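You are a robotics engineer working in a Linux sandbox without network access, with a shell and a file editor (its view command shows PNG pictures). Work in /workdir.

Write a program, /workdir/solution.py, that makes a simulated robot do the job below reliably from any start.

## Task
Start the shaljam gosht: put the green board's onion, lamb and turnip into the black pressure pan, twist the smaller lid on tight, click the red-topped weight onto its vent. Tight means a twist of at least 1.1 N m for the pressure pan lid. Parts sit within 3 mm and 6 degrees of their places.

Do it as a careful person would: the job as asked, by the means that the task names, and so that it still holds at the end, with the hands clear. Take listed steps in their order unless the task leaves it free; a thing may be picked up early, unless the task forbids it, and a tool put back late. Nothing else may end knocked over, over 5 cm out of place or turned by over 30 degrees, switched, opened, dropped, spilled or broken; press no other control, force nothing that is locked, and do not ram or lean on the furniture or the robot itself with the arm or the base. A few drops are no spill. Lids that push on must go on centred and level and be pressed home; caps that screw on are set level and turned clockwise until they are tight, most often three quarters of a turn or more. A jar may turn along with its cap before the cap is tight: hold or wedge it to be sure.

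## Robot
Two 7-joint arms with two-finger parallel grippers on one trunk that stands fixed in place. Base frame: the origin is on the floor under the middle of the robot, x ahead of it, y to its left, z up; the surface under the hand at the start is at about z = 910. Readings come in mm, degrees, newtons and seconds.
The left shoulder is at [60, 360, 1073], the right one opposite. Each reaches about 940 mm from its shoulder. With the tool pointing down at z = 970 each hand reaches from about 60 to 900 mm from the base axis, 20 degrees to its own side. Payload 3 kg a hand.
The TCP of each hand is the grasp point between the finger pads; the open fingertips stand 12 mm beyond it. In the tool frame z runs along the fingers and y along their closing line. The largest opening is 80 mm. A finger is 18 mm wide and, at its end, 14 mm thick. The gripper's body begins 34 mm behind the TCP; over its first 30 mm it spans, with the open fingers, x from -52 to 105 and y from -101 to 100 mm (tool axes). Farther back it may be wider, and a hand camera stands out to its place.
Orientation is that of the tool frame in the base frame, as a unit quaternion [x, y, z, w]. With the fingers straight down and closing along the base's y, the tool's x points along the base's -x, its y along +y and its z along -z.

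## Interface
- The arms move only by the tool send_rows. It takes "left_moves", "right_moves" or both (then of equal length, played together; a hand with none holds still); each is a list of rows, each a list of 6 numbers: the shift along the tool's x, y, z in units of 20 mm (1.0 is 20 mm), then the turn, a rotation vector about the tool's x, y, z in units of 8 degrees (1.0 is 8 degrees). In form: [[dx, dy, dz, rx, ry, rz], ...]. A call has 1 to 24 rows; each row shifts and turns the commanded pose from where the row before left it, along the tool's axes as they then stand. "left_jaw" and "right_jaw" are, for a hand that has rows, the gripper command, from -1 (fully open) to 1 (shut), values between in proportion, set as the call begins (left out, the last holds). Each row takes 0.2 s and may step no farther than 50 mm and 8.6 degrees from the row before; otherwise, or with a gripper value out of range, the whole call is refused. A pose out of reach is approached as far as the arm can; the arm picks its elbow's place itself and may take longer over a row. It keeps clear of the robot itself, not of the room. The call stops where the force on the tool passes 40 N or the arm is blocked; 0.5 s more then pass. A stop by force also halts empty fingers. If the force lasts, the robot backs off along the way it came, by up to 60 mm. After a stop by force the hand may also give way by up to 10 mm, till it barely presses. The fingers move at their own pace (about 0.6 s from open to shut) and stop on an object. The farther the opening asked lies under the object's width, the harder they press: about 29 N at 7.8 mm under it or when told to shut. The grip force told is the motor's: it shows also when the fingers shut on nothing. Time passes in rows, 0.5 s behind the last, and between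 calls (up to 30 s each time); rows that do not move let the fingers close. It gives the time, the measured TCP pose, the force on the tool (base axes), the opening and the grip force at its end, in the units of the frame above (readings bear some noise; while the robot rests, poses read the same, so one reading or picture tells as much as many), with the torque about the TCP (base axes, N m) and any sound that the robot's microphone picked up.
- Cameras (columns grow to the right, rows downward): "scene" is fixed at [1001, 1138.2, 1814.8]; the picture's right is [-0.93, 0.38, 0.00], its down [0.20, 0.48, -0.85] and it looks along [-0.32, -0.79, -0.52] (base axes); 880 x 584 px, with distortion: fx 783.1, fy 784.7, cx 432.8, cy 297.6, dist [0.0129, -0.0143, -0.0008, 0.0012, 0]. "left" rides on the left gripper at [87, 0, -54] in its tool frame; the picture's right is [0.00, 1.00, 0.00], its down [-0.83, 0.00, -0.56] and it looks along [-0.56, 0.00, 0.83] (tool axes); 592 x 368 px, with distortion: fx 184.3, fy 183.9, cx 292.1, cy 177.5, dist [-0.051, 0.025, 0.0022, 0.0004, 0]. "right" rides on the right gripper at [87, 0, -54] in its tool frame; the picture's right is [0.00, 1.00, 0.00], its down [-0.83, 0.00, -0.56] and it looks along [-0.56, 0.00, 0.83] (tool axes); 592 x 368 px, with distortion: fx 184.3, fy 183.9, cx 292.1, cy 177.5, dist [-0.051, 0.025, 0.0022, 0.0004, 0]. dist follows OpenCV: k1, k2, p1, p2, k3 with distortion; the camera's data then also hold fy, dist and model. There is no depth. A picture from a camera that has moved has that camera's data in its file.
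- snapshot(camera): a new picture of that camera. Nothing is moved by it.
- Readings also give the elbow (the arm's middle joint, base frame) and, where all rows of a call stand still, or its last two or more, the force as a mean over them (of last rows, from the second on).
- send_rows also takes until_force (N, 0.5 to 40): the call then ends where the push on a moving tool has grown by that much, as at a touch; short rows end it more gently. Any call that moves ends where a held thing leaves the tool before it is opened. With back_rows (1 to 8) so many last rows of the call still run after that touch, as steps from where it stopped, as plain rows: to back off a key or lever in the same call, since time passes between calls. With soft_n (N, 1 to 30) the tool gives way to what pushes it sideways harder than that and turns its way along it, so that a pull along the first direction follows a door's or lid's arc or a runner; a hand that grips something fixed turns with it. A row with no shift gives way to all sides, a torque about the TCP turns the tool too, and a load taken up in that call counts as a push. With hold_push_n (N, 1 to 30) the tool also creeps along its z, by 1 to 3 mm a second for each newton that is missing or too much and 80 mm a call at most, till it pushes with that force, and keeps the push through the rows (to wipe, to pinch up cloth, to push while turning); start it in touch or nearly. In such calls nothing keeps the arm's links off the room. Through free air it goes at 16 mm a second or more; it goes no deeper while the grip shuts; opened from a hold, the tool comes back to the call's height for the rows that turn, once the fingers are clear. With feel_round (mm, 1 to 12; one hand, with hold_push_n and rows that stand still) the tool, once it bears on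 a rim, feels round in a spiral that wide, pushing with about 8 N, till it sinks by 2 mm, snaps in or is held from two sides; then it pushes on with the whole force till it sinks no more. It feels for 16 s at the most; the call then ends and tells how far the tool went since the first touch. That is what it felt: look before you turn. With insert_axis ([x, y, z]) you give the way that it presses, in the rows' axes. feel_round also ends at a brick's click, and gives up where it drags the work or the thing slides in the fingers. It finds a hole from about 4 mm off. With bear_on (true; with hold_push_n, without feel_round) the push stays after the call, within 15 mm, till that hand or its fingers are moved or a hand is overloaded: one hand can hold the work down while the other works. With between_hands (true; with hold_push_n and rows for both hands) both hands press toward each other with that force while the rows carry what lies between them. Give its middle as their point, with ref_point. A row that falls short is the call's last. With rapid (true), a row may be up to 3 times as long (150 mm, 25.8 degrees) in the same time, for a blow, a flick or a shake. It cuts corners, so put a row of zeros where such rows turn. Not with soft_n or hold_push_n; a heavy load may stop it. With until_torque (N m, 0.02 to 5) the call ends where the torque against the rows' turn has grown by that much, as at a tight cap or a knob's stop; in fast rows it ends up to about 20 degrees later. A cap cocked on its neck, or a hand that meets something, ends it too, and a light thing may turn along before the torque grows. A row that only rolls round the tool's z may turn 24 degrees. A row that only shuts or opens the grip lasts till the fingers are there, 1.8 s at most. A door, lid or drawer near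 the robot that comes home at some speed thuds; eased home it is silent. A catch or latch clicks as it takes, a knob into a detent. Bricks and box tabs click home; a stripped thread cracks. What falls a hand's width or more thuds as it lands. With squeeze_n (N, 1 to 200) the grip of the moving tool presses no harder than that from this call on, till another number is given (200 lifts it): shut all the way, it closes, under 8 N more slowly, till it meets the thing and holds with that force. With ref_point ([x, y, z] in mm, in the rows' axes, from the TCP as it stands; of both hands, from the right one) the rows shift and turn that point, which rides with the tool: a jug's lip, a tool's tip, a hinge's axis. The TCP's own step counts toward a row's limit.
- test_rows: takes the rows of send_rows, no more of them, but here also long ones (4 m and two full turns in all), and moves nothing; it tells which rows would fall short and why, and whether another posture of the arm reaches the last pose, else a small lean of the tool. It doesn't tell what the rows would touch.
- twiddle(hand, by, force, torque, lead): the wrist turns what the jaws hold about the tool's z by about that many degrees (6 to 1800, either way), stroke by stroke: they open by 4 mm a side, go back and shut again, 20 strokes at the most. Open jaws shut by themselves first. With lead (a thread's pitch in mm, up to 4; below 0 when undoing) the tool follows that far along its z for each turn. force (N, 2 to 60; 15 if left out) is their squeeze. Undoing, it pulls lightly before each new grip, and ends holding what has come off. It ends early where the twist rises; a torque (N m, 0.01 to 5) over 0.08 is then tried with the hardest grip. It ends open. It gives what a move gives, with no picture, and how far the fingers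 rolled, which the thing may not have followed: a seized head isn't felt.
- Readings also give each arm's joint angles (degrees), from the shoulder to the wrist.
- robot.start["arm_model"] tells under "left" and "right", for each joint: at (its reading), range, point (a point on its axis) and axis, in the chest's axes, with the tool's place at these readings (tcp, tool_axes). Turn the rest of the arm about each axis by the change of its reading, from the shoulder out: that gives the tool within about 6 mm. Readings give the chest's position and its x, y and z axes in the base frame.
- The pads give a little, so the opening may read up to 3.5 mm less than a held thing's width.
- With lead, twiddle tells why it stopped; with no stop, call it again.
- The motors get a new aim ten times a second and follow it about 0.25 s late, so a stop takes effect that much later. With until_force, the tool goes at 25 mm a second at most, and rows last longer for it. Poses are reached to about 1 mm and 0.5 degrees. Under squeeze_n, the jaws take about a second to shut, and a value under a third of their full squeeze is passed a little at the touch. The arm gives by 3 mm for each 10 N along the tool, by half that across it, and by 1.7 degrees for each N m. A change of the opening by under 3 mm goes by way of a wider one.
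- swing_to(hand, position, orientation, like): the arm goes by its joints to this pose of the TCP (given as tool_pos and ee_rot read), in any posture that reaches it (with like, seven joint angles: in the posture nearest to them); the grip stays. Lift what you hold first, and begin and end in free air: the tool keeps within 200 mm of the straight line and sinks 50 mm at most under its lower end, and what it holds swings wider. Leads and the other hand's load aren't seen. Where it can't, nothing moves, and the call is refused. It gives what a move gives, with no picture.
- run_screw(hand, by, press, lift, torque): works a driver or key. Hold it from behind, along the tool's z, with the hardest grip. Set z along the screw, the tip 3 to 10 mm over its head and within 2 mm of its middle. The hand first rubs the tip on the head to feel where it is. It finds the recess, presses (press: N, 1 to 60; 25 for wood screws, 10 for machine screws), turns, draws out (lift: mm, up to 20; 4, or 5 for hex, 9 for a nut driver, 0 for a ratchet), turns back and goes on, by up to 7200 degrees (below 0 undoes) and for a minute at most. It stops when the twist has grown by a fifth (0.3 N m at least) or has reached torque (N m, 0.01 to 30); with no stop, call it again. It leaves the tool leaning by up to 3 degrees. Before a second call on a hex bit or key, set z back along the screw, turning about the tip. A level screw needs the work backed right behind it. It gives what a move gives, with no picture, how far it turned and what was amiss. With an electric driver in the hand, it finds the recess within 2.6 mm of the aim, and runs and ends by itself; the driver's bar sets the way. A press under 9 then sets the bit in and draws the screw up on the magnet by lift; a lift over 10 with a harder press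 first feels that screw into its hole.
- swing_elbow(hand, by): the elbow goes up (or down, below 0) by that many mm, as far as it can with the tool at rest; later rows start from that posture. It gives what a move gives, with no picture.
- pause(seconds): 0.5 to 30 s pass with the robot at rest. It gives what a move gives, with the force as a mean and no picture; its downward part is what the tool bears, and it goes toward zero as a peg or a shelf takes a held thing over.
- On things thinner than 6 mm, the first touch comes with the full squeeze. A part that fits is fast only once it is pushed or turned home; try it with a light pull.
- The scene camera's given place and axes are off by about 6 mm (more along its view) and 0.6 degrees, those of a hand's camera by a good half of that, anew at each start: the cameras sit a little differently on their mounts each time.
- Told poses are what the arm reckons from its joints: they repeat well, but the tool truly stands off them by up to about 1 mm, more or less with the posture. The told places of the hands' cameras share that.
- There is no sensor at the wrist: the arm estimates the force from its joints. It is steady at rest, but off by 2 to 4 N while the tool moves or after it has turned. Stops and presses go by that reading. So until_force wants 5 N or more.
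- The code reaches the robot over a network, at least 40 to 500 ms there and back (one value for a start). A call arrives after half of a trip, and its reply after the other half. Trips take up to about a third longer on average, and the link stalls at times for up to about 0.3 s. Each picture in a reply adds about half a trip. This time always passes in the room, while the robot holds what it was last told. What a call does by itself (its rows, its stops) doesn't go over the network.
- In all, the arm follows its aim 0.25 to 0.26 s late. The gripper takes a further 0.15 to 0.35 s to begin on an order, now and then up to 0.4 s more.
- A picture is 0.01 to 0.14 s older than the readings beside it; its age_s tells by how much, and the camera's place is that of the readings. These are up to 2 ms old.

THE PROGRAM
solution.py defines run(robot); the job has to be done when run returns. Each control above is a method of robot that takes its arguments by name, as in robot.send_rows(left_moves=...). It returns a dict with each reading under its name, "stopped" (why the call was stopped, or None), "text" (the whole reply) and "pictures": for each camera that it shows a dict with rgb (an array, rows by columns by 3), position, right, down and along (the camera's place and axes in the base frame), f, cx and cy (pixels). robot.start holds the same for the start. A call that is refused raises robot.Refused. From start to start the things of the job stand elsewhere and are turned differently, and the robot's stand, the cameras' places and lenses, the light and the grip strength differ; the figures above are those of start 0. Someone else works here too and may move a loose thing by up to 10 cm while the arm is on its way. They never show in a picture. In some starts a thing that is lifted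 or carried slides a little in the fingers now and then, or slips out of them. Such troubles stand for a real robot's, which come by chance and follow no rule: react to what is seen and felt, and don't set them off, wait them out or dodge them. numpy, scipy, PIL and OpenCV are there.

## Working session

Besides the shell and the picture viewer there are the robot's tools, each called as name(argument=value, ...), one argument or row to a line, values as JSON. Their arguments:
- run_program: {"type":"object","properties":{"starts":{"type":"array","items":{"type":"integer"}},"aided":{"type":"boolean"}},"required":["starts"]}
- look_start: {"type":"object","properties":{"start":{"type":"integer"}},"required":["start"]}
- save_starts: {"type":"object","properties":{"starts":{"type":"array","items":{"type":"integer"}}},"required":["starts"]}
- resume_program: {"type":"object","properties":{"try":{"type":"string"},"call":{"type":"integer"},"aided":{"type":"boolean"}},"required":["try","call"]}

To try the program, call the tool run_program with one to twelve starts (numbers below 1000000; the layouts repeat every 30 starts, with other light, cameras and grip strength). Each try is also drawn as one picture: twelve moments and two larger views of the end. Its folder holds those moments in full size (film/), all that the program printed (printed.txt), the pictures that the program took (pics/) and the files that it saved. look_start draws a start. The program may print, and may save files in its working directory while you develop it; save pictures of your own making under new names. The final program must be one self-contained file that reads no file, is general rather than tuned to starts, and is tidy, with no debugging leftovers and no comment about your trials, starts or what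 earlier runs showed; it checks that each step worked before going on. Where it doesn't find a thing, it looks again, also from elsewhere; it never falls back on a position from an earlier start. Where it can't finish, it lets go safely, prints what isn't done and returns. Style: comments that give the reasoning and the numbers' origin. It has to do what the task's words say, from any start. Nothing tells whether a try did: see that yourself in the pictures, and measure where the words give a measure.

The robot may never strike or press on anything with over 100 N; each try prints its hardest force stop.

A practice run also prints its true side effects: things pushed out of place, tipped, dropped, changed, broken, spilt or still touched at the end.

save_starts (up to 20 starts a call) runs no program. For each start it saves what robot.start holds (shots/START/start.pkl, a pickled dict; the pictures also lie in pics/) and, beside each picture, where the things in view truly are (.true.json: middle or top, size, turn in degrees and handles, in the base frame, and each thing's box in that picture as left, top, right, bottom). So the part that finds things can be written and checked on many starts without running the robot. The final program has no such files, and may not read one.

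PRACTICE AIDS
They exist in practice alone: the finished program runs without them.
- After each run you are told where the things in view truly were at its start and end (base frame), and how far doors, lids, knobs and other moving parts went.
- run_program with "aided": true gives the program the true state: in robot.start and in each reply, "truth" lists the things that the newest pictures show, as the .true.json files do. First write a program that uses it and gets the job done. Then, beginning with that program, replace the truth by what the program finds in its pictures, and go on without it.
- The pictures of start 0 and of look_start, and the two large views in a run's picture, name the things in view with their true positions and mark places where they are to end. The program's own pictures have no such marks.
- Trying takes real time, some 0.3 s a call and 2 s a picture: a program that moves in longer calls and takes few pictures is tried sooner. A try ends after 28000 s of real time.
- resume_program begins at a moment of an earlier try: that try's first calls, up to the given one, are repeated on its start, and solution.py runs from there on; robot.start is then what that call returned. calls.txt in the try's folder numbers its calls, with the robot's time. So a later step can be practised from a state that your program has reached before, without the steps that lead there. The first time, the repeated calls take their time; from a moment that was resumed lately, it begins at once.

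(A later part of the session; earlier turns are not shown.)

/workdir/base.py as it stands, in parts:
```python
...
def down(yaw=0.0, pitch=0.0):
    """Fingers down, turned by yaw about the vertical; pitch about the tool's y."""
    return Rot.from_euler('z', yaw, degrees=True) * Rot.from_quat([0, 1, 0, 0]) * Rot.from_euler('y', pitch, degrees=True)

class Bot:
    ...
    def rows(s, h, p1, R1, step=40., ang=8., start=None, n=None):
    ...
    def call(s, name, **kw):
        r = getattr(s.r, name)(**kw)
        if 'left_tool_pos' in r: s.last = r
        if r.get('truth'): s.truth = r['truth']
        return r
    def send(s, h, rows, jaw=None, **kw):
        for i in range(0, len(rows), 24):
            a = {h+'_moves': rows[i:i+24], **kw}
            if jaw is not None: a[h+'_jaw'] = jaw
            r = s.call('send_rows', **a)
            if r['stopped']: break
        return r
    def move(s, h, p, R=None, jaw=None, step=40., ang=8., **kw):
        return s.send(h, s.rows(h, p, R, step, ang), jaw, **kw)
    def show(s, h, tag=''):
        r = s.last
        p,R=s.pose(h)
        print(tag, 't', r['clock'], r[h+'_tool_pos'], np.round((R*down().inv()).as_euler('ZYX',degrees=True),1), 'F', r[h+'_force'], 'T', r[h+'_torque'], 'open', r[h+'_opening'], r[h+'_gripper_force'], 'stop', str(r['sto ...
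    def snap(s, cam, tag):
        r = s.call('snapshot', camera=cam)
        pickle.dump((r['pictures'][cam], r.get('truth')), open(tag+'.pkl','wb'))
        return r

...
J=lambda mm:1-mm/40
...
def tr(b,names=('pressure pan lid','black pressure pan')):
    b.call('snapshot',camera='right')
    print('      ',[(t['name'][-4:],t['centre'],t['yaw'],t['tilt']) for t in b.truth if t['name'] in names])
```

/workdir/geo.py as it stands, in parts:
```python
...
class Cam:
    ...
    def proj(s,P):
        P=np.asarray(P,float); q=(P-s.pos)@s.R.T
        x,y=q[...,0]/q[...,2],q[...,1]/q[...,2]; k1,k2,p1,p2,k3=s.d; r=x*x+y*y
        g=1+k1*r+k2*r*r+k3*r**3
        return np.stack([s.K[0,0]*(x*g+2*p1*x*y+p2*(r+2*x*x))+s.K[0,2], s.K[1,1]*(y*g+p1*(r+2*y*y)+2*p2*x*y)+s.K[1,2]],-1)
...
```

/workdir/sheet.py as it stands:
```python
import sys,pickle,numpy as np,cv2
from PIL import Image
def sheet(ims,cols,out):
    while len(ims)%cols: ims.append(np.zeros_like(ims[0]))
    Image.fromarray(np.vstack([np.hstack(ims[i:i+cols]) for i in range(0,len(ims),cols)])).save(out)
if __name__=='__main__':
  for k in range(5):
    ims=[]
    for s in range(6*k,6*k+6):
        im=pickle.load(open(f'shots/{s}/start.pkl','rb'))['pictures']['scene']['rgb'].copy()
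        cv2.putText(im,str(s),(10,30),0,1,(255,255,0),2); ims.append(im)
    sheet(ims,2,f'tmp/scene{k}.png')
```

resume_program(
  try="004_start0",
  call=26,
  aided=true,
)

```text
start 0: the program ran to its end; ended at 83 s after 36 calls; force stops 1, the hardest at 40 N; side effects: gosht pan is still touched; gosht lid is still touched; picture: runs/005_start0/film.png
truly, at the start (base frame, mm): black pressure pan middle [517.0, -99.0, 958.0], turned 87.0 degrees; onion wedge middle [426.0, 332.0, 932.0], turned -58.0 degrees; onion wedge middle [552.0, 308.0, 932.0], turned 8.0 degrees; onion wedge middle [610.0, 141.0, 928.0], turned -140.0 degrees; lamb morsel middle [486.0, 350.0, 932.0], turned 16.0 degrees; lamb morsel middle [408.0, 62.0, 923.0], turned -130.0 degrees; lamb morsel middle [375.0, 252.0, 924.0], turned 49.0 degrees; lamb morsel middle [495.0, 121.0, 932.0], turned -85.0 degrees; turnip cube middle [370.0, 351.0, 922.0], turned -178.0 degrees; turnip cube middle [557.0, 253.0, 931.0], turned -97.0 degrees; turnip cube middle [557.0, 187.0, 930.0], turned -82.0 degrees; turnip cube middle [382.0, -24.0, 922.0], turned -167.0 degrees; pressure pan lid middle [485.0, -409.0, 937.0], turned 129.0 degrees; vent weight middle [378.0, -125.0, 926.0], turned -162.0 degrees; front left knob middle [660.0, -400.0, 930.0], turned to 0.0 degrees (shut 0.0, open 240.0); green prep board middle [495.0, 220.0, 914.0], turned -90.0 degrees
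truly, at the end (base frame, mm): black pressure pan middle [514.0, -97.0, 958.0], turned 84.0 degrees; onion wedge middle [426.0, 332.0, 932.0], turned -58.0 degrees; onion wedge middle [552.0, 311.0, 932.0], turned 8.0 degrees; onion wedge middle [610.0, 141.0, 928.0], turned -140.0 degrees; lamb morsel middle [487.0, 350.0, 932.0], turned 16.0 degrees; lamb morsel middle [408.0, 62.0, 923.0], turned -130.0 degrees; lamb morsel middle [495.0, 121.0, 932.0], turned -85.0 degrees; turnip cube middle [370.0, 351.0, 922.0], turned -178.0 degrees; turnip cube middle [557.0, 187.0, 930.0], turned -82.0 degrees; turnip cube middle [382.0, -24.0, 922.0], turned -167.0 degrees; pressure pan lid middle [514.0, -97.0, 1020.0], turned 107.0 degrees; vent weight middle [378.0, -125.0, 926.0], turned -162.0 degrees; green prep board middle [495.0, 220.0, 914.0], turned -90.0 degrees; pressure cooker lid middle [790.0, -14.0, 957.0], turned 93.0 degrees; whistle weight middle [795.0, -100.0, 973.0], slid to -0.0 (shut 0.0, open 6.0); onion end middle [705.0, 281.0, 930.0], turned -90.0 degrees
truly, parts that move: front left knob turns from 0 (shut) to 240 (open) degrees: 0 at the start, 0 to 0 on the way, 0 at the end; back left knob turns from 0 (shut) to 240 (open) degrees: 0 at the start, 0 to 0 on the way, 0 at the end; whistle weight slides from 0 (shut) to 6 (open) mm: -0 at the start, -0 to -0 on the way, -0 at the end
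[-1.3, 4.3, 3.6] [-0.21, -0.43, 0.16] 51.9
       [(' pan', [517.0, -99.0, 958.0], 87.0, 0), (' lid', [517.0, -99.0, 1021.0], 122.0, 0)]
 t 67.9 [517.4, -99.3, 1037.4] [116.7   0.4   0.3] F [0.1, -1.8, 4.4] T [0.21, -0.09, 0.74] open 23.0 28.8 stop None {}
      L [-0.5, 2.9, 4.6] [0.4, -0.19, 0.12] 51.9
       [(' pan', [517.0, -99.0, 958.0], 86.0, 0), (' lid', [517.0, -99.0, 1021.0], 120.0, 0)]
 t 69.8 [517.3, -99.4, 1037.3] [112.    0.5   0.2] F [-0.9, -3.0, 4.3] T [0.22, -0.09, 0.84] open 24.2 28.7 stop None {}
      L [0.6, 2.8, 4.7] [0.05, -0.54, 0.02] 51.9
       [(' pan', [517.0, -99.0, 958.0], 86.0, 0), (' lid', [517.0, -99.0, 1021.0], 119.0, 0)]
 t 71.6 [517.1, -99.1, 1037.2] [107.2   0.4  -0. ] F [-0.2, -1.8, 4.3] T [-0.13, -0.13, 0.82] open 25.0 28.8 stop None {}
      L [-0.5, 4.3, 3.7] [0.3, -0.21, 0.02] 51.9
       [(' pan', [516.0, -99.0, 958.0], 86.0, 0), (' lid', [516.0, -99.0, 1021.0], 117.0, 0)]
 t 73.5 [516.8, -98.7, 1037.0] [102.8   0.6   0.1] F [-0.6, -1.3, 2.4] T [0.19, -0.04, 1.0] open 26.1 28.5 stop None {}
      L [1.1, 4.2, 2.1] [-0.12, -0.61, 0.1] 51.9
       [(' pan', [516.0, -99.0, 958.0], 86.0, 0), (' lid', [516.0, -99.0, 1021.0], 115.0, 0)]
 t 75.3 [516.6, -98.7, 1036.9] [97.9  0.4 -0.1] F [0.3, -0.6, 3.9] T [-0.22, -0.1, 0.63] open 26.5 29.2 stop None {}
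      L [0.3, 5.1, 3.7] [0.25, -0.04, -0.27] 51.9
       [(' pan', [516.0, -98.0, 958.0], 86.0, 0), (' lid', [516.0, -98.0, 1020.0], 111.0, 0)]
 t 77.2 [516.5, -99.1, 1036.9] [93.3  0.5  0. ] F [1.3, -0.8, 3.7] T [0.15, 0.04, 1.1] open 27.7 28.7 stop None {}
      L [2.5, 4.6, 2.7] [0.11, -0.25, -0.34] 51.9
       [(' pan', [516.0, -98.0, 958.0], 86.0, 0), (' lid', [516.0, -98.0, 1020.0], 109.0, 0)]
 t 79.0 [516.2, -99.6, 1036.8] [88.7  0.8 -0. ] F [-3.5, -3.9, 3.0] T [-0.03, -0.33, 1.04] open 29.6 28.8 stop None {}
      L [2.6, 6.1, 2.2] [0.03, -0.11, -0.54] 51.9
       [(' pan', [515.0, -98.0, 958.0], 85.0, 0), (' lid', [515.0, -98.0, 1020.0], 108.0, 0)]
 t 80.8 [516.0, -100.0, 1036.8] [84.5  0.7 -0.1] F [-2.5, -4.4, 4.7] T [0.22, -0.16, 1.43] open 31.6 28.9 stop None {}
      L [5.1, 4.9, 3.4] [0.17, -0.22, -0.79] 51.9
       [(' pan', [515.0, -98.0, 958.0], 85.0, 0), (' lid', [515.0, -98.0, 1020.0], 108.0, 0)]
 t 82.7 [515.4, -100.1, 1036.9] [80.3  0.6 -0.1] F [-6.4, -6.6, 4.7] T [0.22, 0.03, 1.82] open 33.5 29.3 stop None {}
      L [5.0, 5.5, 3.8] [0.23, -0.24, -0.75] 52.3
       [(' pan', [514.0, -97.0, 958.0], 84.0, 0), (' lid', [514.0, -97.0, 1020.0], 107.0, 0)]
```

```bash
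cd /workdir; head -21 runs/005_start0/printed.txt | grep -v ' L '; tail -1 runs/005_start0/calls.txt
cat base.py > solution.py; cat >> solution.py <<'E'
def run(robot):
    b=Bot(robot)
    for i in range(10):
        r=b.send('right',[[0,0,0,0,0,.2]]*2+Z*3); b.show('right'); tr(b)
        if r['right_torque'][2]>3.5: break
E
```

```text
 t 50.1 [526.5, 69.3, 1065.1] [-92.9 -45.   -0.1] F [-3.7, 2.4, 3.7] T [0.17, -0.54, 0.34] open 80.0 0.1 stop None {}
 t 51.1 [523.9, 41.1, 1006.5] [-93.  -45.1   0. ] F [-3.2, 2.2, 4.8] T [0.33, -0.44, 0.31] open 80.0 0.0 stop None {}
 t 52.8 [522.9, 12.6, 977.7] [-93.  -45.    0.1] F [-3.8, 3.6, 3.9] T [0.18, -0.47, 0.35] open 80.0 0.1 stop None {}
 t 54.7 [522.7, 12.6, 977.6] [-92.9 -45.   -0.1] F [-2.2, 4.2, 3.4] T [-0.15, -0.51, 0.1] open 51.9 28.9 stop None {}
 t 56.8 [517.3, -99.4, 1038.1] [144.1  -0.1   0. ] F [-1.5, -3.0, 3.1] T [0.43, -0.14, -0.14] open 21.8 29.1 stop None {}
       [(' pan', [517.0, -99.0, 958.0], 87.0, 0), (' lid', [517.0, -99.0, 1021.0], 144.0, 0)]
 t 58.7 [517.3, -99.4, 1038.0] [139.3  -0.1   0. ] F [-1.4, -1.4, 4.2] T [0.12, -0.25, -0.06] open 21.8 29.6 stop None {}
       [(' pan', [517.0, -99.0, 958.0], 87.0, 0), (' lid', [517.0, -99.0, 1021.0], 139.0, 0)]
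 t 60.5 [517.4, -99.4, 1037.9] [134.8  -0.1   0. ] F [-0.7, -1.9, 4.9] T [0.53, -0.04, 0.3] open 21.8 28.9 stop None {}
       [(' pan', [517.0, -99.0, 958.0], 87.0, 0), (' lid', [517.0, -99.0, 1021.0], 135.0, 0)]
 t 62.4 [517.4, -99.3, 1037.8] [130.1  -0.1   0. ] F [0.1, -0.6, 2.7] T [0.0, -0.12, 0.25] open 21.8 29.2 stop None {}
       [(' pan', [517.0, -99.0, 958.0], 87.0, 0), (' lid', [517.0, -99.0, 1021.0], 130.0, 0)]
 t 64.2 [517.4, -99.2, 1037.7] [126.   0.   0.] F [0.1, -1.1, 4.8] T [0.32, 0.2, 0.77] open 21.8 29.4 stop None {}
       [(' pan', [517.0, -99.0, 958.0], 87.0, 0), (' lid', [517.0, -99.0, 1021.0], 126.0, 0)]
 t 66.1 [517.3, -99.2, 1037.6] [121.4   0.1   0.1] F [-0.5, -1.1, 4.8] T [0.25, 0.06, 0.85] open 22.2 28.9 stop None {}
       [(' pan', [517.0, -99.0, 958.0], 87.0, 0), (' lid', [517.0, -99.0, 1021.0], 122.0, 0)]
62 82.8 s snapshot
```

View /workdir/runs/005_start0/film.png

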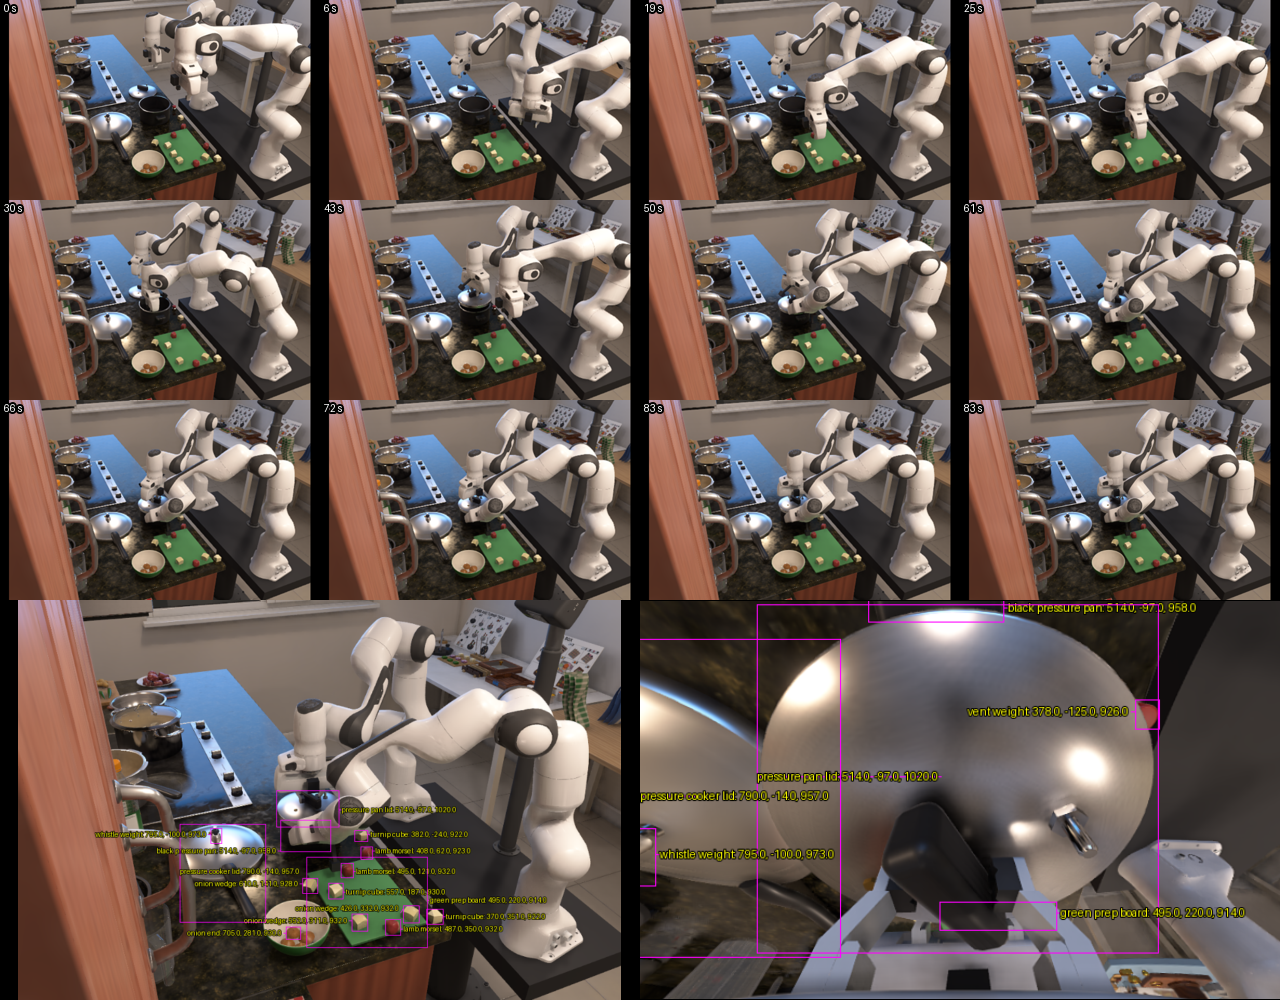

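resume_program(
  try="005_start0",
  call=62,
  aided=true,
)

```text
start 0: the program ran to its end; ended at 96 s after 16 calls; force stops 0; side effects: gosht pan is still touched; gosht lid is still touched; picture: runs/006_start0/film.png
truly, at the start (base frame, mm): black pressure pan middle [517.0, -99.0, 958.0], turned 87.0 degrees; onion wedge middle [426.0, 332.0, 932.0], turned -58.0 degrees; onion wedge middle [552.0, 308.0, 932.0], turned 8.0 degrees; onion wedge middle [610.0, 141.0, 928.0], turned -140.0 degrees; lamb morsel middle [486.0, 350.0, 932.0], turned 16.0 degrees; lamb morsel middle [408.0, 62.0, 923.0], turned -130.0 degrees; lamb morsel middle [375.0, 252.0, 924.0], turned 49.0 degrees; lamb morsel middle [495.0, 121.0, 932.0], turned -85.0 degrees; turnip cube middle [370.0, 351.0, 922.0], turned -178.0 degrees; turnip cube middle [557.0, 253.0, 931.0], turned -97.0 degrees; turnip cube middle [557.0, 187.0, 930.0], turned -82.0 degrees; turnip cube middle [382.0, -24.0, 922.0], turned -167.0 degrees; pressure pan lid middle [485.0, -409.0, 937.0], turned 129.0 degrees; vent weight middle [378.0, -125.0, 926.0], turned -162.0 degrees; front left knob middle [660.0, -400.0, 930.0], turned to 0.0 degrees (shut 0.0, open 240.0); green prep board middle [495.0, 220.0, 914.0], turned -90.0 degrees
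truly, at the end (base frame, mm): black pressure pan middle [508.0, -89.0, 958.0], turned 78.0 degrees; onion wedge middle [426.0, 332.0, 932.0], turned -58.0 degrees; onion wedge middle [552.0, 311.0, 932.0], turned 8.0 degrees; onion wedge middle [610.0, 141.0, 928.0], turned -140.0 degrees; lamb morsel middle [487.0, 350.0, 932.0], turned 16.0 degrees; lamb morsel middle [408.0, 62.0, 923.0], turned -130.0 degrees; lamb morsel middle [495.0, 121.0, 932.0], turned -85.0 degrees; turnip cube middle [370.0, 351.0, 922.0], turned -178.0 degrees; turnip cube middle [557.0, 187.0, 930.0], turned -82.0 degrees; turnip cube middle [382.0, -24.0, 922.0], turned -167.0 degrees; pressure pan lid middle [508.0, -89.0, 1020.0], turned 101.0 degrees; vent weight middle [378.0, -125.0, 926.0], turned -162.0 degrees; green prep board middle [495.0, 220.0, 914.0], turned -90.0 degrees; pressure cooker lid middle [790.0, -14.0, 957.0], turned 93.0 degrees; whistle weight middle [795.0, -100.0, 973.0], slid to -0.0 (shut 0.0, open 6.0); onion end middle [705.0, 281.0, 930.0], turned -90.0 degrees
truly, parts that move: front left knob turns from 0 (shut) to 240 (open) degrees: 0 at the start, 0 to 0 on the way, 0 at the end; whistle weight slides from 0 (shut) to 6 (open) mm: -0 at the start, -0 to -0 on the way, -0 at the end
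 t 84.3 [515.0, -99.8, 1036.9] [77.2  0.6 -0.1] F [-7.4, -6.2, 5.4] T [-0.03, -0.12, 1.66] open 35.1 29.0 stop None {}
       [(' pan', [513.0, -96.0, 958.0], 84.0, 0), (' lid', [513.0, -96.0, 1020.0], 107.0, 0)]
 t 86.0 [514.6, -99.9, 1036.7] [74.7  0.5 -0.1] F [-8.4, -7.6, 6.1] T [0.27, 0.04, 2.17] open 36.3 29.1 stop None {}
       [(' pan', [513.0, -95.0, 958.0], 83.0, 0), (' lid', [513.0, -95.0, 1020.0], 106.0, 0)]
 t 87.6 [514.0, -99.3, 1037.0] [71.6  0.6  0.1] F [-9.8, -7.1, 6.6] T [0.38, -0.21, 2.27] open 37.8 28.7 stop None {}
       [(' pan', [512.0, -94.0, 958.0], 82.0, 0), (' lid', [512.0, -94.0, 1020.0], 105.0, 0)]
 t 89.3 [513.5, -99.3, 1037.0] [69.   0.4  0. ] F [-9.5, -7.3, 7.1] T [0.3, -0.05, 2.54] open 39.4 29.1 stop None {}
       [(' pan', [511.0, -93.0, 958.0], 82.0, 0), (' lid', [511.0, -93.0, 1020.0], 105.0, 0)]
 t 90.9 [512.8, -99.1, 1036.8] [65.9  0.5  0.2] F [-12.5, -5.2, 6.4] T [0.36, 0.17, 2.66] open 41.3 29.1 stop None {}
       [(' pan', [511.0, -92.0, 958.0], 81.0, 0), (' lid', [511.0, -92.0, 1020.0], 104.0, 0)]
 t 92.6 [512.2, -98.4, 1036.9] [63.5  0.5  0. ] F [-15.8, -4.4, 6.3] T [0.28, 0.03, 2.97] open 42.5 28.6 stop None {}
       [(' pan', [510.0, -91.0, 958.0], 80.0, 0), (' lid', [510.0, -91.0, 1020.0], 103.0, 0)]
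 t 94.2 [511.7, -98.5, 1036.8] [60.8  0.6  0.1] F [-16.3, -4.0, 7.0] T [0.33, 0.02, 3.21] open 44.5 29.2 stop None {}
       [(' pan', [509.0, -90.0, 958.0], 79.0, 0), (' lid', [509.0, -90.0, 1020.0], 102.0, 0)]
 t 95.8 [510.8, -97.8, 1037.0] [58.1  0.6  0.1] F [-21.1, -4.5, 7.7] T [0.42, 0.07, 3.51] open 45.6 29.1 stop None {}
       [(' pan', [508.0, -89.0, 958.0], 78.0, 0), (' lid', [508.0, -89.0, 1020.0], 101.0, 0)]
```

```bash
cd /workdir; cat base.py > solution.py; cat >> solution.py <<'E'
def run(robot):
    b=Bot(robot)
    b.move('right',[500,-150,1200],down(0),J(50))
    R=down(-90,-56)
    b.move('left',np.array([500,130,1245])-R.apply([87,0,-54]),R); b.show('left')
    for k,y in zip('abcd',(0,90,180,-85)):
        if k=='d': b.move('right',[500,-150,1200],down(50))
        b.move('right',[500,-150,1200],down(y),J(80) if k=='d' else J(50)); b.show('right'); b.snap('left',k); b.snap('scene','s'+k)
    b.move('right',[500,-90,1250],down(0),J(26)); b.show('right'); b.snap('left','e')
    b.move('right',[500,-90,1250],down(90),J(26)); b.show('right'); b.snap('left','f')
E
python - <<'E'
import pickle,json,numpy as np
for s in range(30):
    T={}
    for c in ['scene','left','right']:
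        for t in json.load(open(f'/workdir/shots/{s}/pics/000_{c}.true.json'))['things']:
            T[(t['name'],tuple(t['centre']))]=t
    T=list(T.values())
    g=lambda n:np.array([t['centre'][:2] for t in T if t['name'] in n])
    P=g(['onion wedge','lamb morsel','turnip cube']); pan=g(['black pressure pan'])[0]; w=g(['vent weight'])[0]; lid=g(['pressure pan lid'])[0]
    D=np.linalg.norm(P[:,None]-P[None],axis=2)+np.eye(len(P))*999
    d=np.linalg.norm(P-pan,axis=1)
    print(s,len(P),'pp %.0f'%D.min(),'p-pan %.0f'%d.min(),P[d.argmin()]-pan,'w-pan %.0f w-lid %.0f w-p %.0f'%(np.linalg.norm(w-pan),np.linalg.norm(w-lid),np.linalg.norm(P-w,axis=1).min()),P.min(0),P.max(0))
E
```

```text
0 11 pp 55 p-pan 154 [-135.   75.] w-pan 141 w-lid 303 w-p 101 [370. -24.] [610. 351.]
1 11 pp 53 p-pan 171 [ 93. 143.] w-pan 136 w-lid 297 w-p 268 [447.  47.] [663. 334.]
2 11 pp 62 p-pan 192 [ 95. 167.] w-pan 145 w-lid 214 w-p 303 [418.  92.] [645. 342.]
3 11 pp 50 p-pan 145 [-67. 129.] w-pan 168 w-lid 157 w-p 308 [416.  44.] [659. 356.]
4 11 pp 58 p-pan 185 [-10. 185.] w-pan 124 w-lid 349 w-p 155 [367.  10.] [557. 255.]
5 11 pp 46 p-pan 175 [-85. 153.] w-pan 151 w-lid 285 w-p 213 [421. 121.] [661. 372.]
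6 11 pp 47 p-pan 233 [-28. 231.] w-pan 152 w-lid 288 w-p 254 [468.  21.] [713. 245.]
7 11 pp 57 p-pan 185 [ -8. 185.] w-pan 141 w-lid 357 w-p 198 [329. 148.] [559. 398.]
8 11 pp 54 p-pan 176 [-69. 162.] w-pan 141 w-lid 248 w-p 206 [465. 177.] [712. 459.]
9 11 pp 51 p-pan 190 [160. 103.] w-pan 170 w-lid 153 w-p 281 [323.  27.] [568. 342.]
10 11 pp 53 p-pan 175 [-152.   87.] w-pan 137 w-lid 242 w-p 147 [373.  32.] [575. 399.]
11 11 pp 63 p-pan 192 [-161.  104.] w-pan 152 w-lid 219 w-p 163 [472.  29.] [718. 351.]
12 11 pp 54 p-pan 170 [ 28. 168.] w-pan 157 w-lid 425 w-p 113 [322. 101.] [554. 355.]
13 11 pp 52 p-pan 190 [-72. 176.] w-pan 141 w-lid 399 w-p 86 [371. 166.] [597. 452.]
14 11 pp 55 p-pan 243 [-93. 224.] w-pan 154 w-lid 240 w-p 290 [421. 115.] [670. 350.]
15 11 pp 52 p-pan 179 [-133.  120.] w-pan 170 w-lid 150 w-p 281 [467.  45.] [709. 350.]
16 11 pp 50 p-pan 185 [ 46. 179.] w-pan 149 w-lid 342 w-p 131 [331. 217.] [575. 439.]
17 11 pp 62 p-pan 154 [-151.  -31.] w-pan 211 w-lid 198 w-p 153 [368. -57.] [609. 397.]
18 11 pp 54 p-pan 196 [-83. 178.] w-pan 182 w-lid 181 w-p 344 [470.  41.] [711. 288.]
19 11 pp 58 p-pan 148 [-72. 129.] w-pan 161 w-lid 152 w-p 285 [475. 104.] [673. 388.]
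20 11 pp 58 p-pan 160 [-130.   93.] w-pan 137 w-lid 356 w-p 60 [375.  47.] [618. 395.]
21 11 pp 58 p-pan 190 [-10. 190.] w-pan 155 w-lid 236 w-p 274 [478.  69.] [715. 308.]
22 11 pp 62 p-pan 210 [ 34. 207.] w-pan 184 w-lid 179 w-p 386 [376.  20.] [577. 257.]
23 11 pp 54 p-pan 151 [-138.   62.] w-pan 157 w-lid 248 w-p 136 [519. -60.] [761. 310.]
24 11 pp 62 p-pan 152 [-150.  -23.] w-pan 204 w-lid 204 w-p 150 [473. -96.] [689. 348.]
25 11 pp 53 p-pan 163 [-135.   91.] w-pan 163 w-lid 178 w-p 293 [415.  66.] [655. 388.]
26 11 pp 56 p-pan 152 [-131.   77.] w-pan 155 w-lid 181 w-p 188 [369. -48.] [634. 294.]
27 11 pp 50 p-pan 169 [-137.   99.] w-pan 135 w-lid 359 w-p 76 [326.  36.] [563. 306.]
28 11 pp 55 p-pan 130 [-127.   29.] w-pan 167 w-lid 166 w-p 228 [368.  63.] [563. 440.]
29 11 pp 52 p-pan 165 [-58. 154.] w-pan 188 w-lid 173 w-p 287 [419.  40.] [662. 358.]
```

run_program(
  starts=[3],
  aided=true,
)

```text
start 3: the program ran to its end; ended at 28 s after 19 calls; force stops 0; side effects: none; picture: runs/007_start3/film.png
truly, at the start (base frame, mm): black pressure pan middle [550.0, -75.0, 958.0], turned -90.0 degrees; onion wedge middle [416.0, 320.0, 923.0], turned 179.0 degrees; onion wedge middle [659.0, 180.0, 928.0], turned -35.0 degrees; onion wedge middle [552.0, 239.0, 932.0], turned -59.0 degrees; lamb morsel middle [463.0, 303.0, 932.0], turned -2.0 degrees; lamb morsel middle [430.0, 205.0, 927.0], turned 99.0 degrees; lamb morsel middle [504.0, 182.0, 933.0], turned 173.0 degrees; lamb morsel middle [420.0, 44.0, 923.0], turned 178.0 degrees; turnip cube middle [530.0, 356.0, 931.0], turned 30.0 degrees; turnip cube middle [607.0, 253.0, 931.0], turned -97.0 degrees; turnip cube middle [607.0, 187.0, 930.0], turned -82.0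 degrees; turnip cube middle [483.0, 54.0, 924.0], turned 2.0 degrees; pressure pan lid middle [567.0, -399.0, 937.0], turned -17.0 degrees; vent weight middle [568.0, -242.0, 926.0], turned 123.0 degrees; green prep board middle [545.0, 220.0, 914.0], turned -90.0 degrees; scrap bowl middle [755.0, 305.0, 944.0], turned -90.0 degrees
truly, at the end (base frame, mm): black pressure pan middle [550.0, -75.0, 958.0], turned -90.0 degrees; onion wedge middle [416.0, 320.0, 923.0], turned 179.0 degrees; onion wedge middle [659.0, 180.0, 928.0], turned -35.0 degrees; onion wedge middle [552.0, 239.0, 932.0], turned -59.0 degrees; lamb morsel middle [463.0, 303.0, 932.0], turned -2.0 degrees; lamb morsel middle [430.0, 205.0, 927.0], turned 99.0 degrees; lamb morsel middle [504.0, 182.0, 933.0], turned 173.0 degrees; lamb morsel middle [420.0, 44.0, 923.0], turned 178.0 degrees; turnip cube middle [530.0, 356.0, 931.0], turned 30.0 degrees; turnip cube middle [607.0, 253.0, 931.0], turned -97.0 degrees; turnip cube middle [607.0, 187.0, 930.0], turned -82.0 degrees; turnip cube middle [483.0, 54.0, 924.0], turned 2.0 degrees; pressure pan lid middle [567.0, -399.0, 937.0], turned -17.0 degrees; vent weight middle [568.0, -242.0, 926.0], turned 123.0 degrees; green prep board middle [545.0, 220.0, 914.0], turned -90.0 degrees; whistle weight middle [845.0, -100.0, 973.0], slid to -0.0 (shut 0.0, open 6.0)
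truly, parts that move: whistle weight slides from 0 (shut) to 6 (open) mm: -0 at the start, -0 to -0 on the way, -0 at the end
 t 4.8 [500.1, 36.4, 1287.5] [-90.8 -56.1   0.5] F [-2.7, 0.6, -0.2] T [-0.29, -0.17, 0.19] open 80.2 0.2 stop None {}
 t 5.7 [500.3, -150.8, 1199.9] [-0.3  0.3  0.3] F [1.3, 0.6, 0.4] T [-0.02, 0.09, 0.07] open 50.2 0.0 stop None {}
 t 9.3 [500.1, -149.1, 1199.7] [90.3  0.1  0.1] F [1.9, 1.2, -0.4] T [0.16, 0.27, 0.18] open 50.2 0.0 stop None {}
 t 12.9 [499.5, -150.2, 1200.0] [179.9   0.3   0.2] F [2.1, 0.8, 0.4] T [0.35, 0.4, 0.08] open 50.2 0.0 stop None {}
 t 21.5 [499.3, -150.7, 1199.9] [-85.1   0.2  -0.1] F [-2.1, 2.8, 0.3] T [-0.48, -0.21, -0.09] open 80.2 0.0 stop None {}
 t 24.9 [499.8, -90.0, 1249.2] [ 0.3  0.2 -0.3] F [0.9, 2.1, 0.3] T [-0.19, 0.06, 0.03] open 25.5 0.1 stop None {}
 t 28.1 [500.3, -89.9, 1250.8] [90.  -0.2 -0.4] F [1.7, 0.3, -0.4] T [0.17, 0.25, 0.15] open 25.5 0.1 stop None {}
```

```bash
cd /workdir; python - <<'E'
from geo import *
from sheet import sheet
ims=[]
for k,y,z in (('a',-150,1200),('b',-150,1200),('d',-150,1200),('e',-90,1250),('f',-90,1250),('c',-150,1200)):
    c=Cam(pickle.load(open(f'runs/007_start3/{k}.pkl','rb'))[0])
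    a=np.arange(-140,140,.5); h=np.arange(170,-30,-.5)
    X,Z=np.meshgrid(500+a,z+h)
    uv=c.proj(np.stack([X,np.full_like(X,y),Z],-1)).astype(np.float32)
    im=cv2.remap(c.rgb,uv[...,0],uv[...,1],cv2.INTER_CUBIC); im=(255*(im/255.)**.7).astype(np.uint8)
    for i in range(-140,140,20):
        for j in range(-20,170,20): cv2.circle(im,((i+140)*2,(170-j)*2),2 if i==0 or j==0 else 1,(255,0,0) if i%100==0 or j%100==0 else (0,255,0),-1)
    ims.append(im)
sheet(ims,3,'tmp/a.png')
E
```

```text
(no output)
```

View /workdir/tmp/a.png

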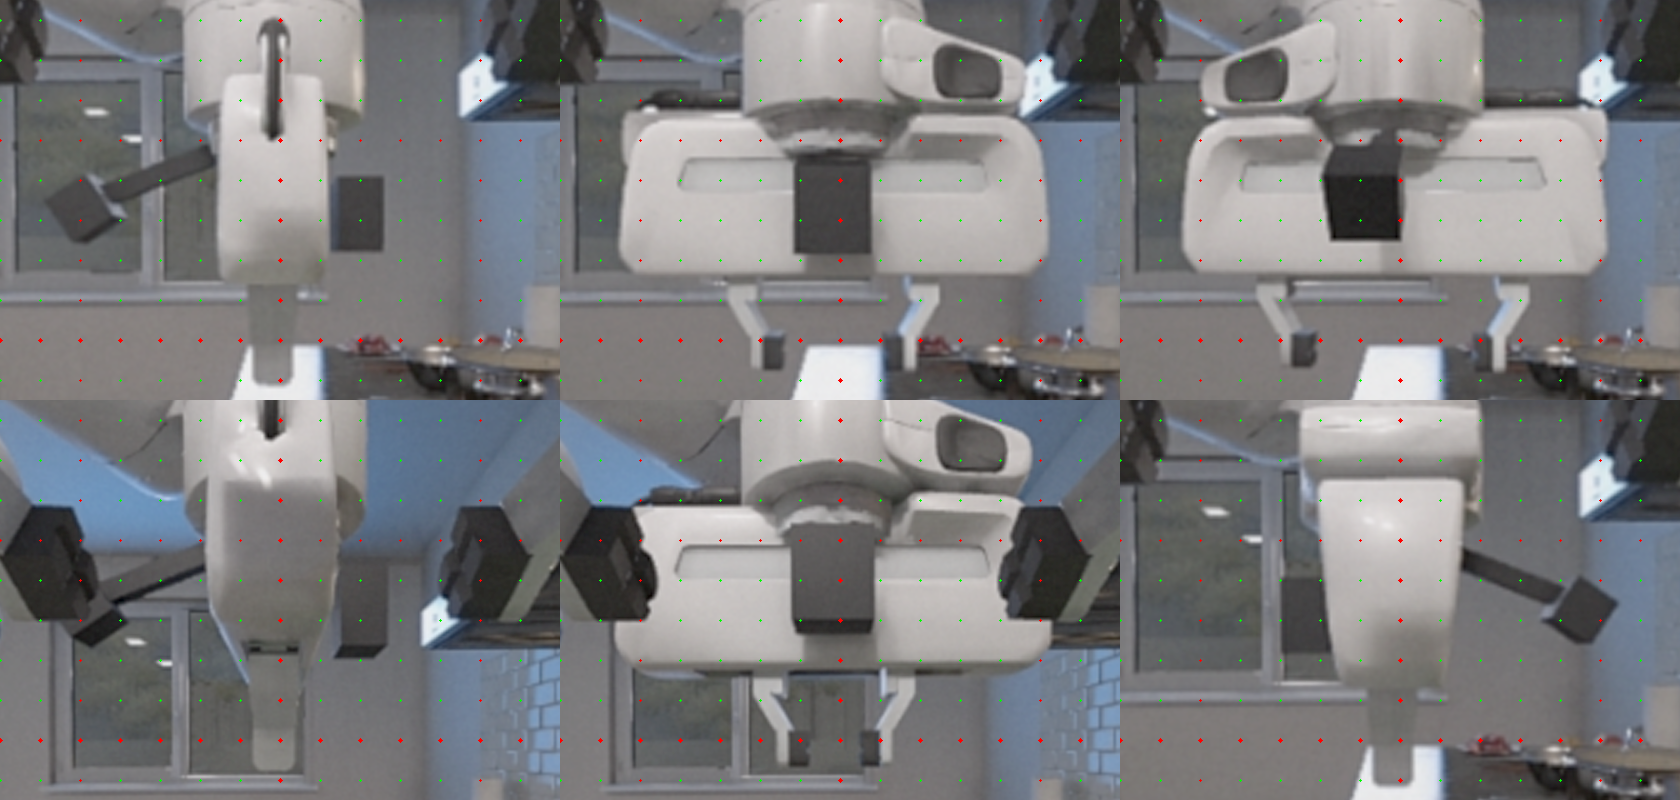

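```bash
cd /workdir; cat base.py > solution.py; cat >> solution.py <<'E'
def run(robot):
    b=Bot(robot)
    N=('pressure pan lid','vent weight')
    b.send('right',[[0,0,0,0,0,-.5]]*7); b.show('right')
    b.send('right',Z,J(50)); b.send('left',Z,-1)
    b.send('left',[[0,0,-1,0,0,0]]*5); b.move('left',[500,300,1200],down())
    b.send('right',[[0,0,-1,0,0,0]]*4); tr(b)
    L=[t for t in b.truth if t['name']==N[0]][0]
    a=np.radians(L['yaw']+90); v=np.array(L['centre'][:2])+58*np.array([np.cos(a),np.sin(a)]); print(v)
    R=down(10,-25)
    b.move('right',[378,-125,1100],R,J(45)); b.move('right',[368,-125,980],R); b.snap('right','a'); b.move('right',[378,-125,935],R,step=10); b.show('right')
    b.send('right',Z,1); b.show('right'); 
    b.move('right',[368,-125,1090],R,step=20); b.snap('right','b'); tr(b,N); b.show('right')
    b.move('right',[*v,1090],R,step=20); b.move('right',[*v,1072],R,step=10); b.snap('right','c'); tr(b,N); b.show('right')
    for i in range(14):
        r=b.send('right',[[*R.inv().apply([0,0,-.1]),0,0,0]]+Z*2); b.show('right')
        if i%3==0: tr(b,N)
        if r['right_force'][2]>22: break
    b.snap('right','d')
    b.send('right',Z,J(45)); b.show('right'); b.send('right',[[0,0,-1,0,0,0]]*2); b.snap('right','e'); tr(b,N)
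E
```

```text
(no output)
```

resume_program(
  try="005_start0",
  call=62,
  aided=true,
)

```text
start 0: the program ran to its end; ended at 125 s after 40 calls; force stops 0; side effects: none; picture: runs/008_start0/film.png
truly, at the start (base frame, mm): black pressure pan middle [517.0, -99.0, 958.0], turned 87.0 degrees; onion wedge middle [426.0, 332.0, 932.0], turned -58.0 degrees; onion wedge middle [552.0, 308.0, 932.0], turned 8.0 degrees; onion wedge middle [610.0, 141.0, 928.0], turned -140.0 degrees; lamb morsel middle [486.0, 350.0, 932.0], turned 16.0 degrees; lamb morsel middle [408.0, 62.0, 923.0], turned -130.0 degrees; lamb morsel middle [375.0, 252.0, 924.0], turned 49.0 degrees; lamb morsel middle [495.0, 121.0, 932.0], turned -85.0 degrees; turnip cube middle [370.0, 351.0, 922.0], turned -178.0 degrees; turnip cube middle [557.0, 253.0, 931.0], turned -97.0 degrees; turnip cube middle [557.0, 187.0, 930.0], turned -82.0 degrees; turnip cube middle [382.0, -24.0, 922.0], turned -167.0 degrees; pressure pan lid middle [485.0, -409.0, 937.0], turned 129.0 degrees; vent weight middle [378.0, -125.0, 926.0], turned -162.0 degrees; front left knob middle [660.0, -400.0, 930.0], turned to 0.0 degrees (shut 0.0, open 240.0); green prep board middle [495.0, 220.0, 914.0], turned -90.0 degrees
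truly, at the end (base frame, mm): black pressure pan middle [516.0, -98.0, 958.0], turned 86.0 degrees; onion wedge middle [426.0, 332.0, 932.0], turned -58.0 degrees; onion wedge middle [552.0, 311.0, 932.0], turned 8.0 degrees; onion wedge middle [610.0, 141.0, 928.0], turned -140.0 degrees; lamb morsel middle [487.0, 350.0, 932.0], turned 16.0 degrees; lamb morsel middle [408.0, 62.0, 923.0], turned -130.0 degrees; lamb morsel middle [495.0, 121.0, 932.0], turned -85.0 degrees; turnip cube middle [370.0, 351.0, 922.0], turned -178.0 degrees; turnip cube middle [557.0, 187.0, 930.0], turned -82.0 degrees; turnip cube middle [382.0, -24.0, 922.0], turned -167.0 degrees; pressure pan lid middle [516.0, -98.0, 1020.0], turned 109.0 degrees; vent weight middle [457.0, -116.0, 1046.0], turned -155.0 degrees; green prep board middle [495.0, 220.0, 914.0], turned -90.0 degrees; onion end middle [684.0, 305.0, 929.0], turned 29.0 degrees; scrap bowl middle [705.0, 305.0, 944.0], turned -90.0 degrees; onion end middle [705.0, 281.0, 930.0], turned -90.0 degrees
truly, parts that move: front left knob turns from 0 (shut) to 240 (open) degrees: 0 at the start, 0 to 0 on the way, 0 at the end; whistle weight slides from 0 (shut) to 6 (open) mm: -0 at the start, -0 to -0 on the way, -0 at the end; top pan unit pan drawer slides from 0 (shut) to 475 (open) mm: 0 at the start, 0 to 0 on the way, 0 at the end
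', [515.0, -98.0, 1020.0], 109.0, 0), ('ight', [368.0, -125.0, 1081.0], -162.0, 0)]
 t 104.4 [368.4, -125.7, 1090.0] [ 10.  -24.8   0.3] F [4.9, 1.0, 1.5] T [0.04, 0.33, -0.35] open 24.2 29.4 stop None {}
       [(' lid', [515.0, -98.0, 1020.0], 109.0, 0), ('ight', [460.0, -116.0, 1063.0], -162.0, 1)]
 t 107.1 [460.1, -116.2, 1072.0] [ 10.3 -24.7  -0.3] F [3.5, -0.7, 1.4] T [0.29, 0.17, -0.26] open 24.2 29.0 stop None {}
 t 108.5 [460.3, -116.2, 1069.8] [ 10.3 -24.7  -0.3] F [4.3, -0.1, 2.0] T [0.14, 0.22, -0.31] open 24.2 29.0 stop None {}
       [(' lid', [515.0, -98.0, 1020.0], 109.0, 0), ('ight', [460.0, -116.0, 1061.0], -162.0, 1)]
 t 109.7 [460.5, -116.0, 1068.0] [ 10.3 -24.7  -0.3] F [3.4, 0.0, 2.9] T [0.1, 0.35, -0.34] open 24.2 28.7 stop None {}
 t 110.9 [460.0, -116.1, 1066.0] [ 10.3 -24.7  -0.3] F [4.1, 0.0, 2.8] T [-0.01, 0.31, -0.42] open 24.2 28.6 stop None {}
 t 112.0 [460.3, -116.1, 1064.2] [ 10.3 -24.7  -0.3] F [3.9, 0.0, 2.2] T [-0.01, 0.29, -0.26] open 24.2 28.9 stop None {}
       [(' lid', [515.0, -98.0, 1020.0], 109.0, 0), ('ight', [460.0, -116.0, 1056.0], -162.0, 1)]
 t 113.3 [460.5, -116.0, 1062.1] [ 10.3 -24.7  -0.3] F [4.4, -0.8, 2.7] T [0.19, 0.36, -0.21] open 24.2 28.5 stop None {}
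 t 114.4 [460.4, -116.0, 1061.5] [ 10.3 -24.8  -0.3] F [3.8, -0.5, 6.5] T [0.11, 0.38, -0.23] open 24.2 29.1 stop None {}
 t 115.6 [460.3, -116.1, 1061.5] [ 10.3 -25.   -0.2] F [4.7, 1.0, 9.8] T [0.1, 0.36, -0.28] open 24.2 28.8 stop None {}
       [(' lid', [515.0, -98.0, 1020.0], 109.0, 0), ('ight', [460.0, -116.0, 1053.0], -162.0, 0)]
 t 116.8 [460.1, -116.0, 1061.4] [ 10.3 -25.3  -0.3] F [3.1, -2.1, 13.2] T [0.07, 0.19, -0.13] open 24.2 29.2 stop None {}
 t 118.0 [459.9, -115.8, 1061.0] [ 10.3 -25.3  -0.3] F [1.5, -3.2, 16.1] T [0.2, 0.1, -0.11] open 24.2 28.8 stop None {}
 t 119.2 [459.6, -115.6, 1060.8] [ 10.3 -25.4  -0.2] F [0.4, -0.5, 18.1] T [0.16, 0.32, -0.08] open 24.2 29.4 stop None {}
       [(' lid', [516.0, -98.0, 1020.0], 109.0, 0), ('ight', [459.0, -115.0, 1053.0], -162.0, 3)]
 t 120.4 [459.5, -115.6, 1060.0] [ 10.3 -25.5  -0.1] F [-1.9, -0.1, 19.5] T [0.08, 0.2, -0.1] open 24.2 28.8 stop None {}
 t 121.6 [459.4, -115.7, 1059.1] [ 10.3 -25.6  -0.3] F [-3.0, -3.3, 24.3] T [-0.06, 0.13, -0.17] open 24.2 28.6 stop None {}
 t 123.4 [459.3, -115.7, 1058.6] [ 10.3 -25.6  -0.3] F [3.1, -0.1, 3.0] T [0.1, 0.15, -0.22] open 45.2 0.1 stop None {}
       [(' lid', [516.0, -98.0, 1020.0], 109.0, 0), ('ight', [457.0, -116.0, 1046.0], -155.0, 25)]
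```

```bash
cd /workdir; head -6 runs/008_start0/printed.txt; sed -n 72,86p runs/008_start0/calls.txt | tr '\n' ';'; python - <<'E'
from geo import *
from sheet import sheet
ims=[]
for k in 'abcde':
    c=Cam(pickle.load(open(f'runs/008_start0/{k}.pkl','rb'))[0])
    ims.append(cv2.resize(c.rgb[120:320,212:372],None,fx=2.2,fy=2.2,interpolation=cv2.INTER_CUBIC))
sheet(ims,5,'tmp/a.png')
E
```

```text
 t 84.8 [516.0, -98.2, 1036.4] [105.3   0.7   0.2] F [-2.7, 0.6, 3.1] T [0.06, -0.1, 0.31] open 23.0 28.6 stop None {}
       [(' pan', [515.0, -98.0, 958.0], 86.0, 0), (' lid', [515.0, -98.0, 1020.0], 109.0, 0)]
[ 460.16 -116.88]
 t 100.6 [378.0, -124.8, 934.5] [ 10.2 -24.6  -0.1] F [3.3, 0.3, 2.4] T [0.16, 0.2, -0.28] open 44.9 0.0 stop None {}
 t 102.3 [377.8, -124.6, 934.8] [ 10.1 -25.2  -0.1] F [3.6, 0.9, 1.9] T [-0.12, 0.21, -0.38] open 24.2 28.6 stop None {}
       [(' lid', [515.0, -98.0, 1020.0], 109.0, 0), ('ight', [368.0, -125.0, 1081.0], -162.0, 0)]
72 99.0 s snapshot;73 100.6 s send_rows;74 102.3 s send_rows;75 104.4 s send_rows;76 104.5 s snapshot;77 104.6 s snapshot;78 106.2 s send_rows;79 107.1 s send_rows;80 107.2 s snapshot;81 107.3 s snapshot;82 108.5 s send_rows;83 108.5 s snapshot;84 109.7 s send_rows;85 110.9 s send_rows;86 112.0 s send_rows;
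```

View /workdir/tmp/a.png

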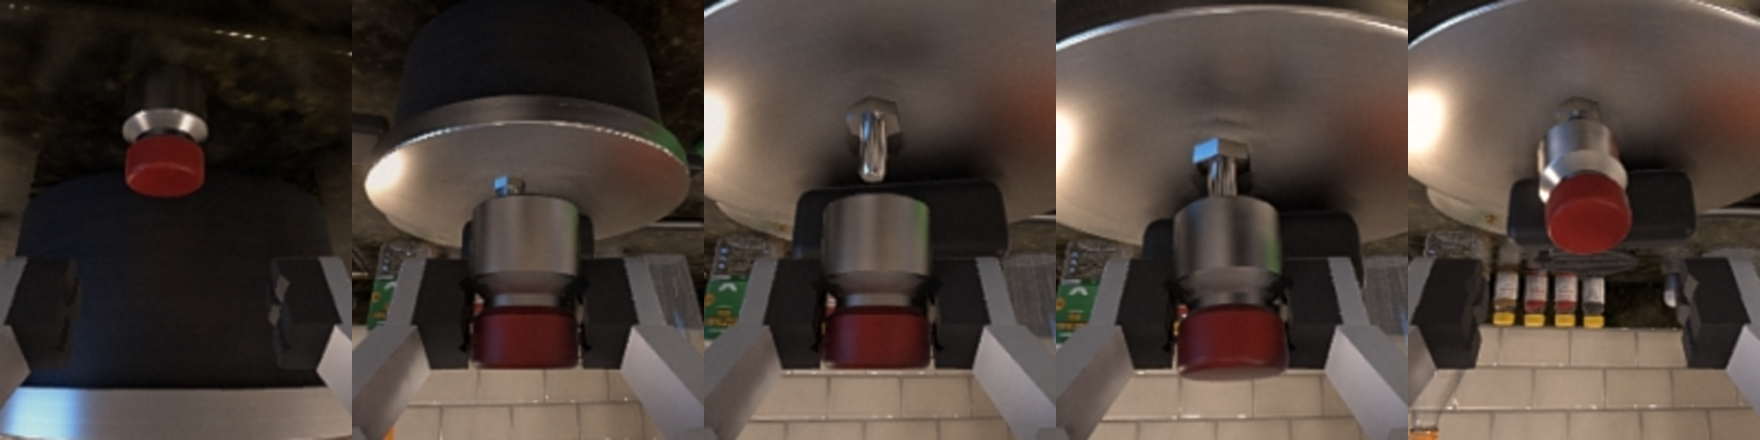

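```bash
cd /workdir; cat base.py > solution.py; cat >> solution.py <<'E'
def run(robot):
    b=Bot(robot)
    out={'left':[],'right':[]}; T={}
    def note():
        for t in b.truth: T[(t['name'],tuple(np.round(np.array(t['centre'])/4)))]=t
    note()
    def view(h,cam,yaw,pitch):
        R=down(yaw,pitch)
        b.send(h,b.rows(h,np.array(cam)-R.apply([87,0,-54]),R)+Z); 
        if b.last['stopped']: b.show(h)
        r=b.call('snapshot',camera=h); out[h].append((r['pictures'][h],b.last[h+'_tool_pos'],b.last[h+'_ee_rot'])); note()
    g=lambda n:np.array([t for t in T.values() if t['name']==n][-1]['centre'])
    view('left',[470,230,1330],0,20); view('right',[470,-230,1330],0,20)
    try: x,y,_=g('green prep board')
    except IndexError: x,y,_=np.mean([t['centre'] for t in T.values() if t['name'] in('lamb morsel','turnip cube','onion wedge')],0)
    view('left',[x,y-150,1180],85,0); view('left',[x-150,y-30,1180],0,0); view('left',[x-20,y-100,1210],0,20); view('left',[x,y+130,1180],-90,0); view('left',[x+130,y-30,1180],-175,0)
    b.move('left',[x,y+100,1200],down(-60))
    x,y,_=(g('black pressure pan')+g('pressure pan lid'))/2
    view('right',[x-40,y+200,1230],-70,10); view('right',[x-170,y,1200],0,0); view('right',[x-30,y,1230],0,20); view('right',[x,y-220,1200],90,0); view('right',[x+100,y,1200],175,0)
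    out['truth']=list(T.values())
    pickle.dump(out,open('survey.pkl','wb'))
E
```

```text
(no output)
```

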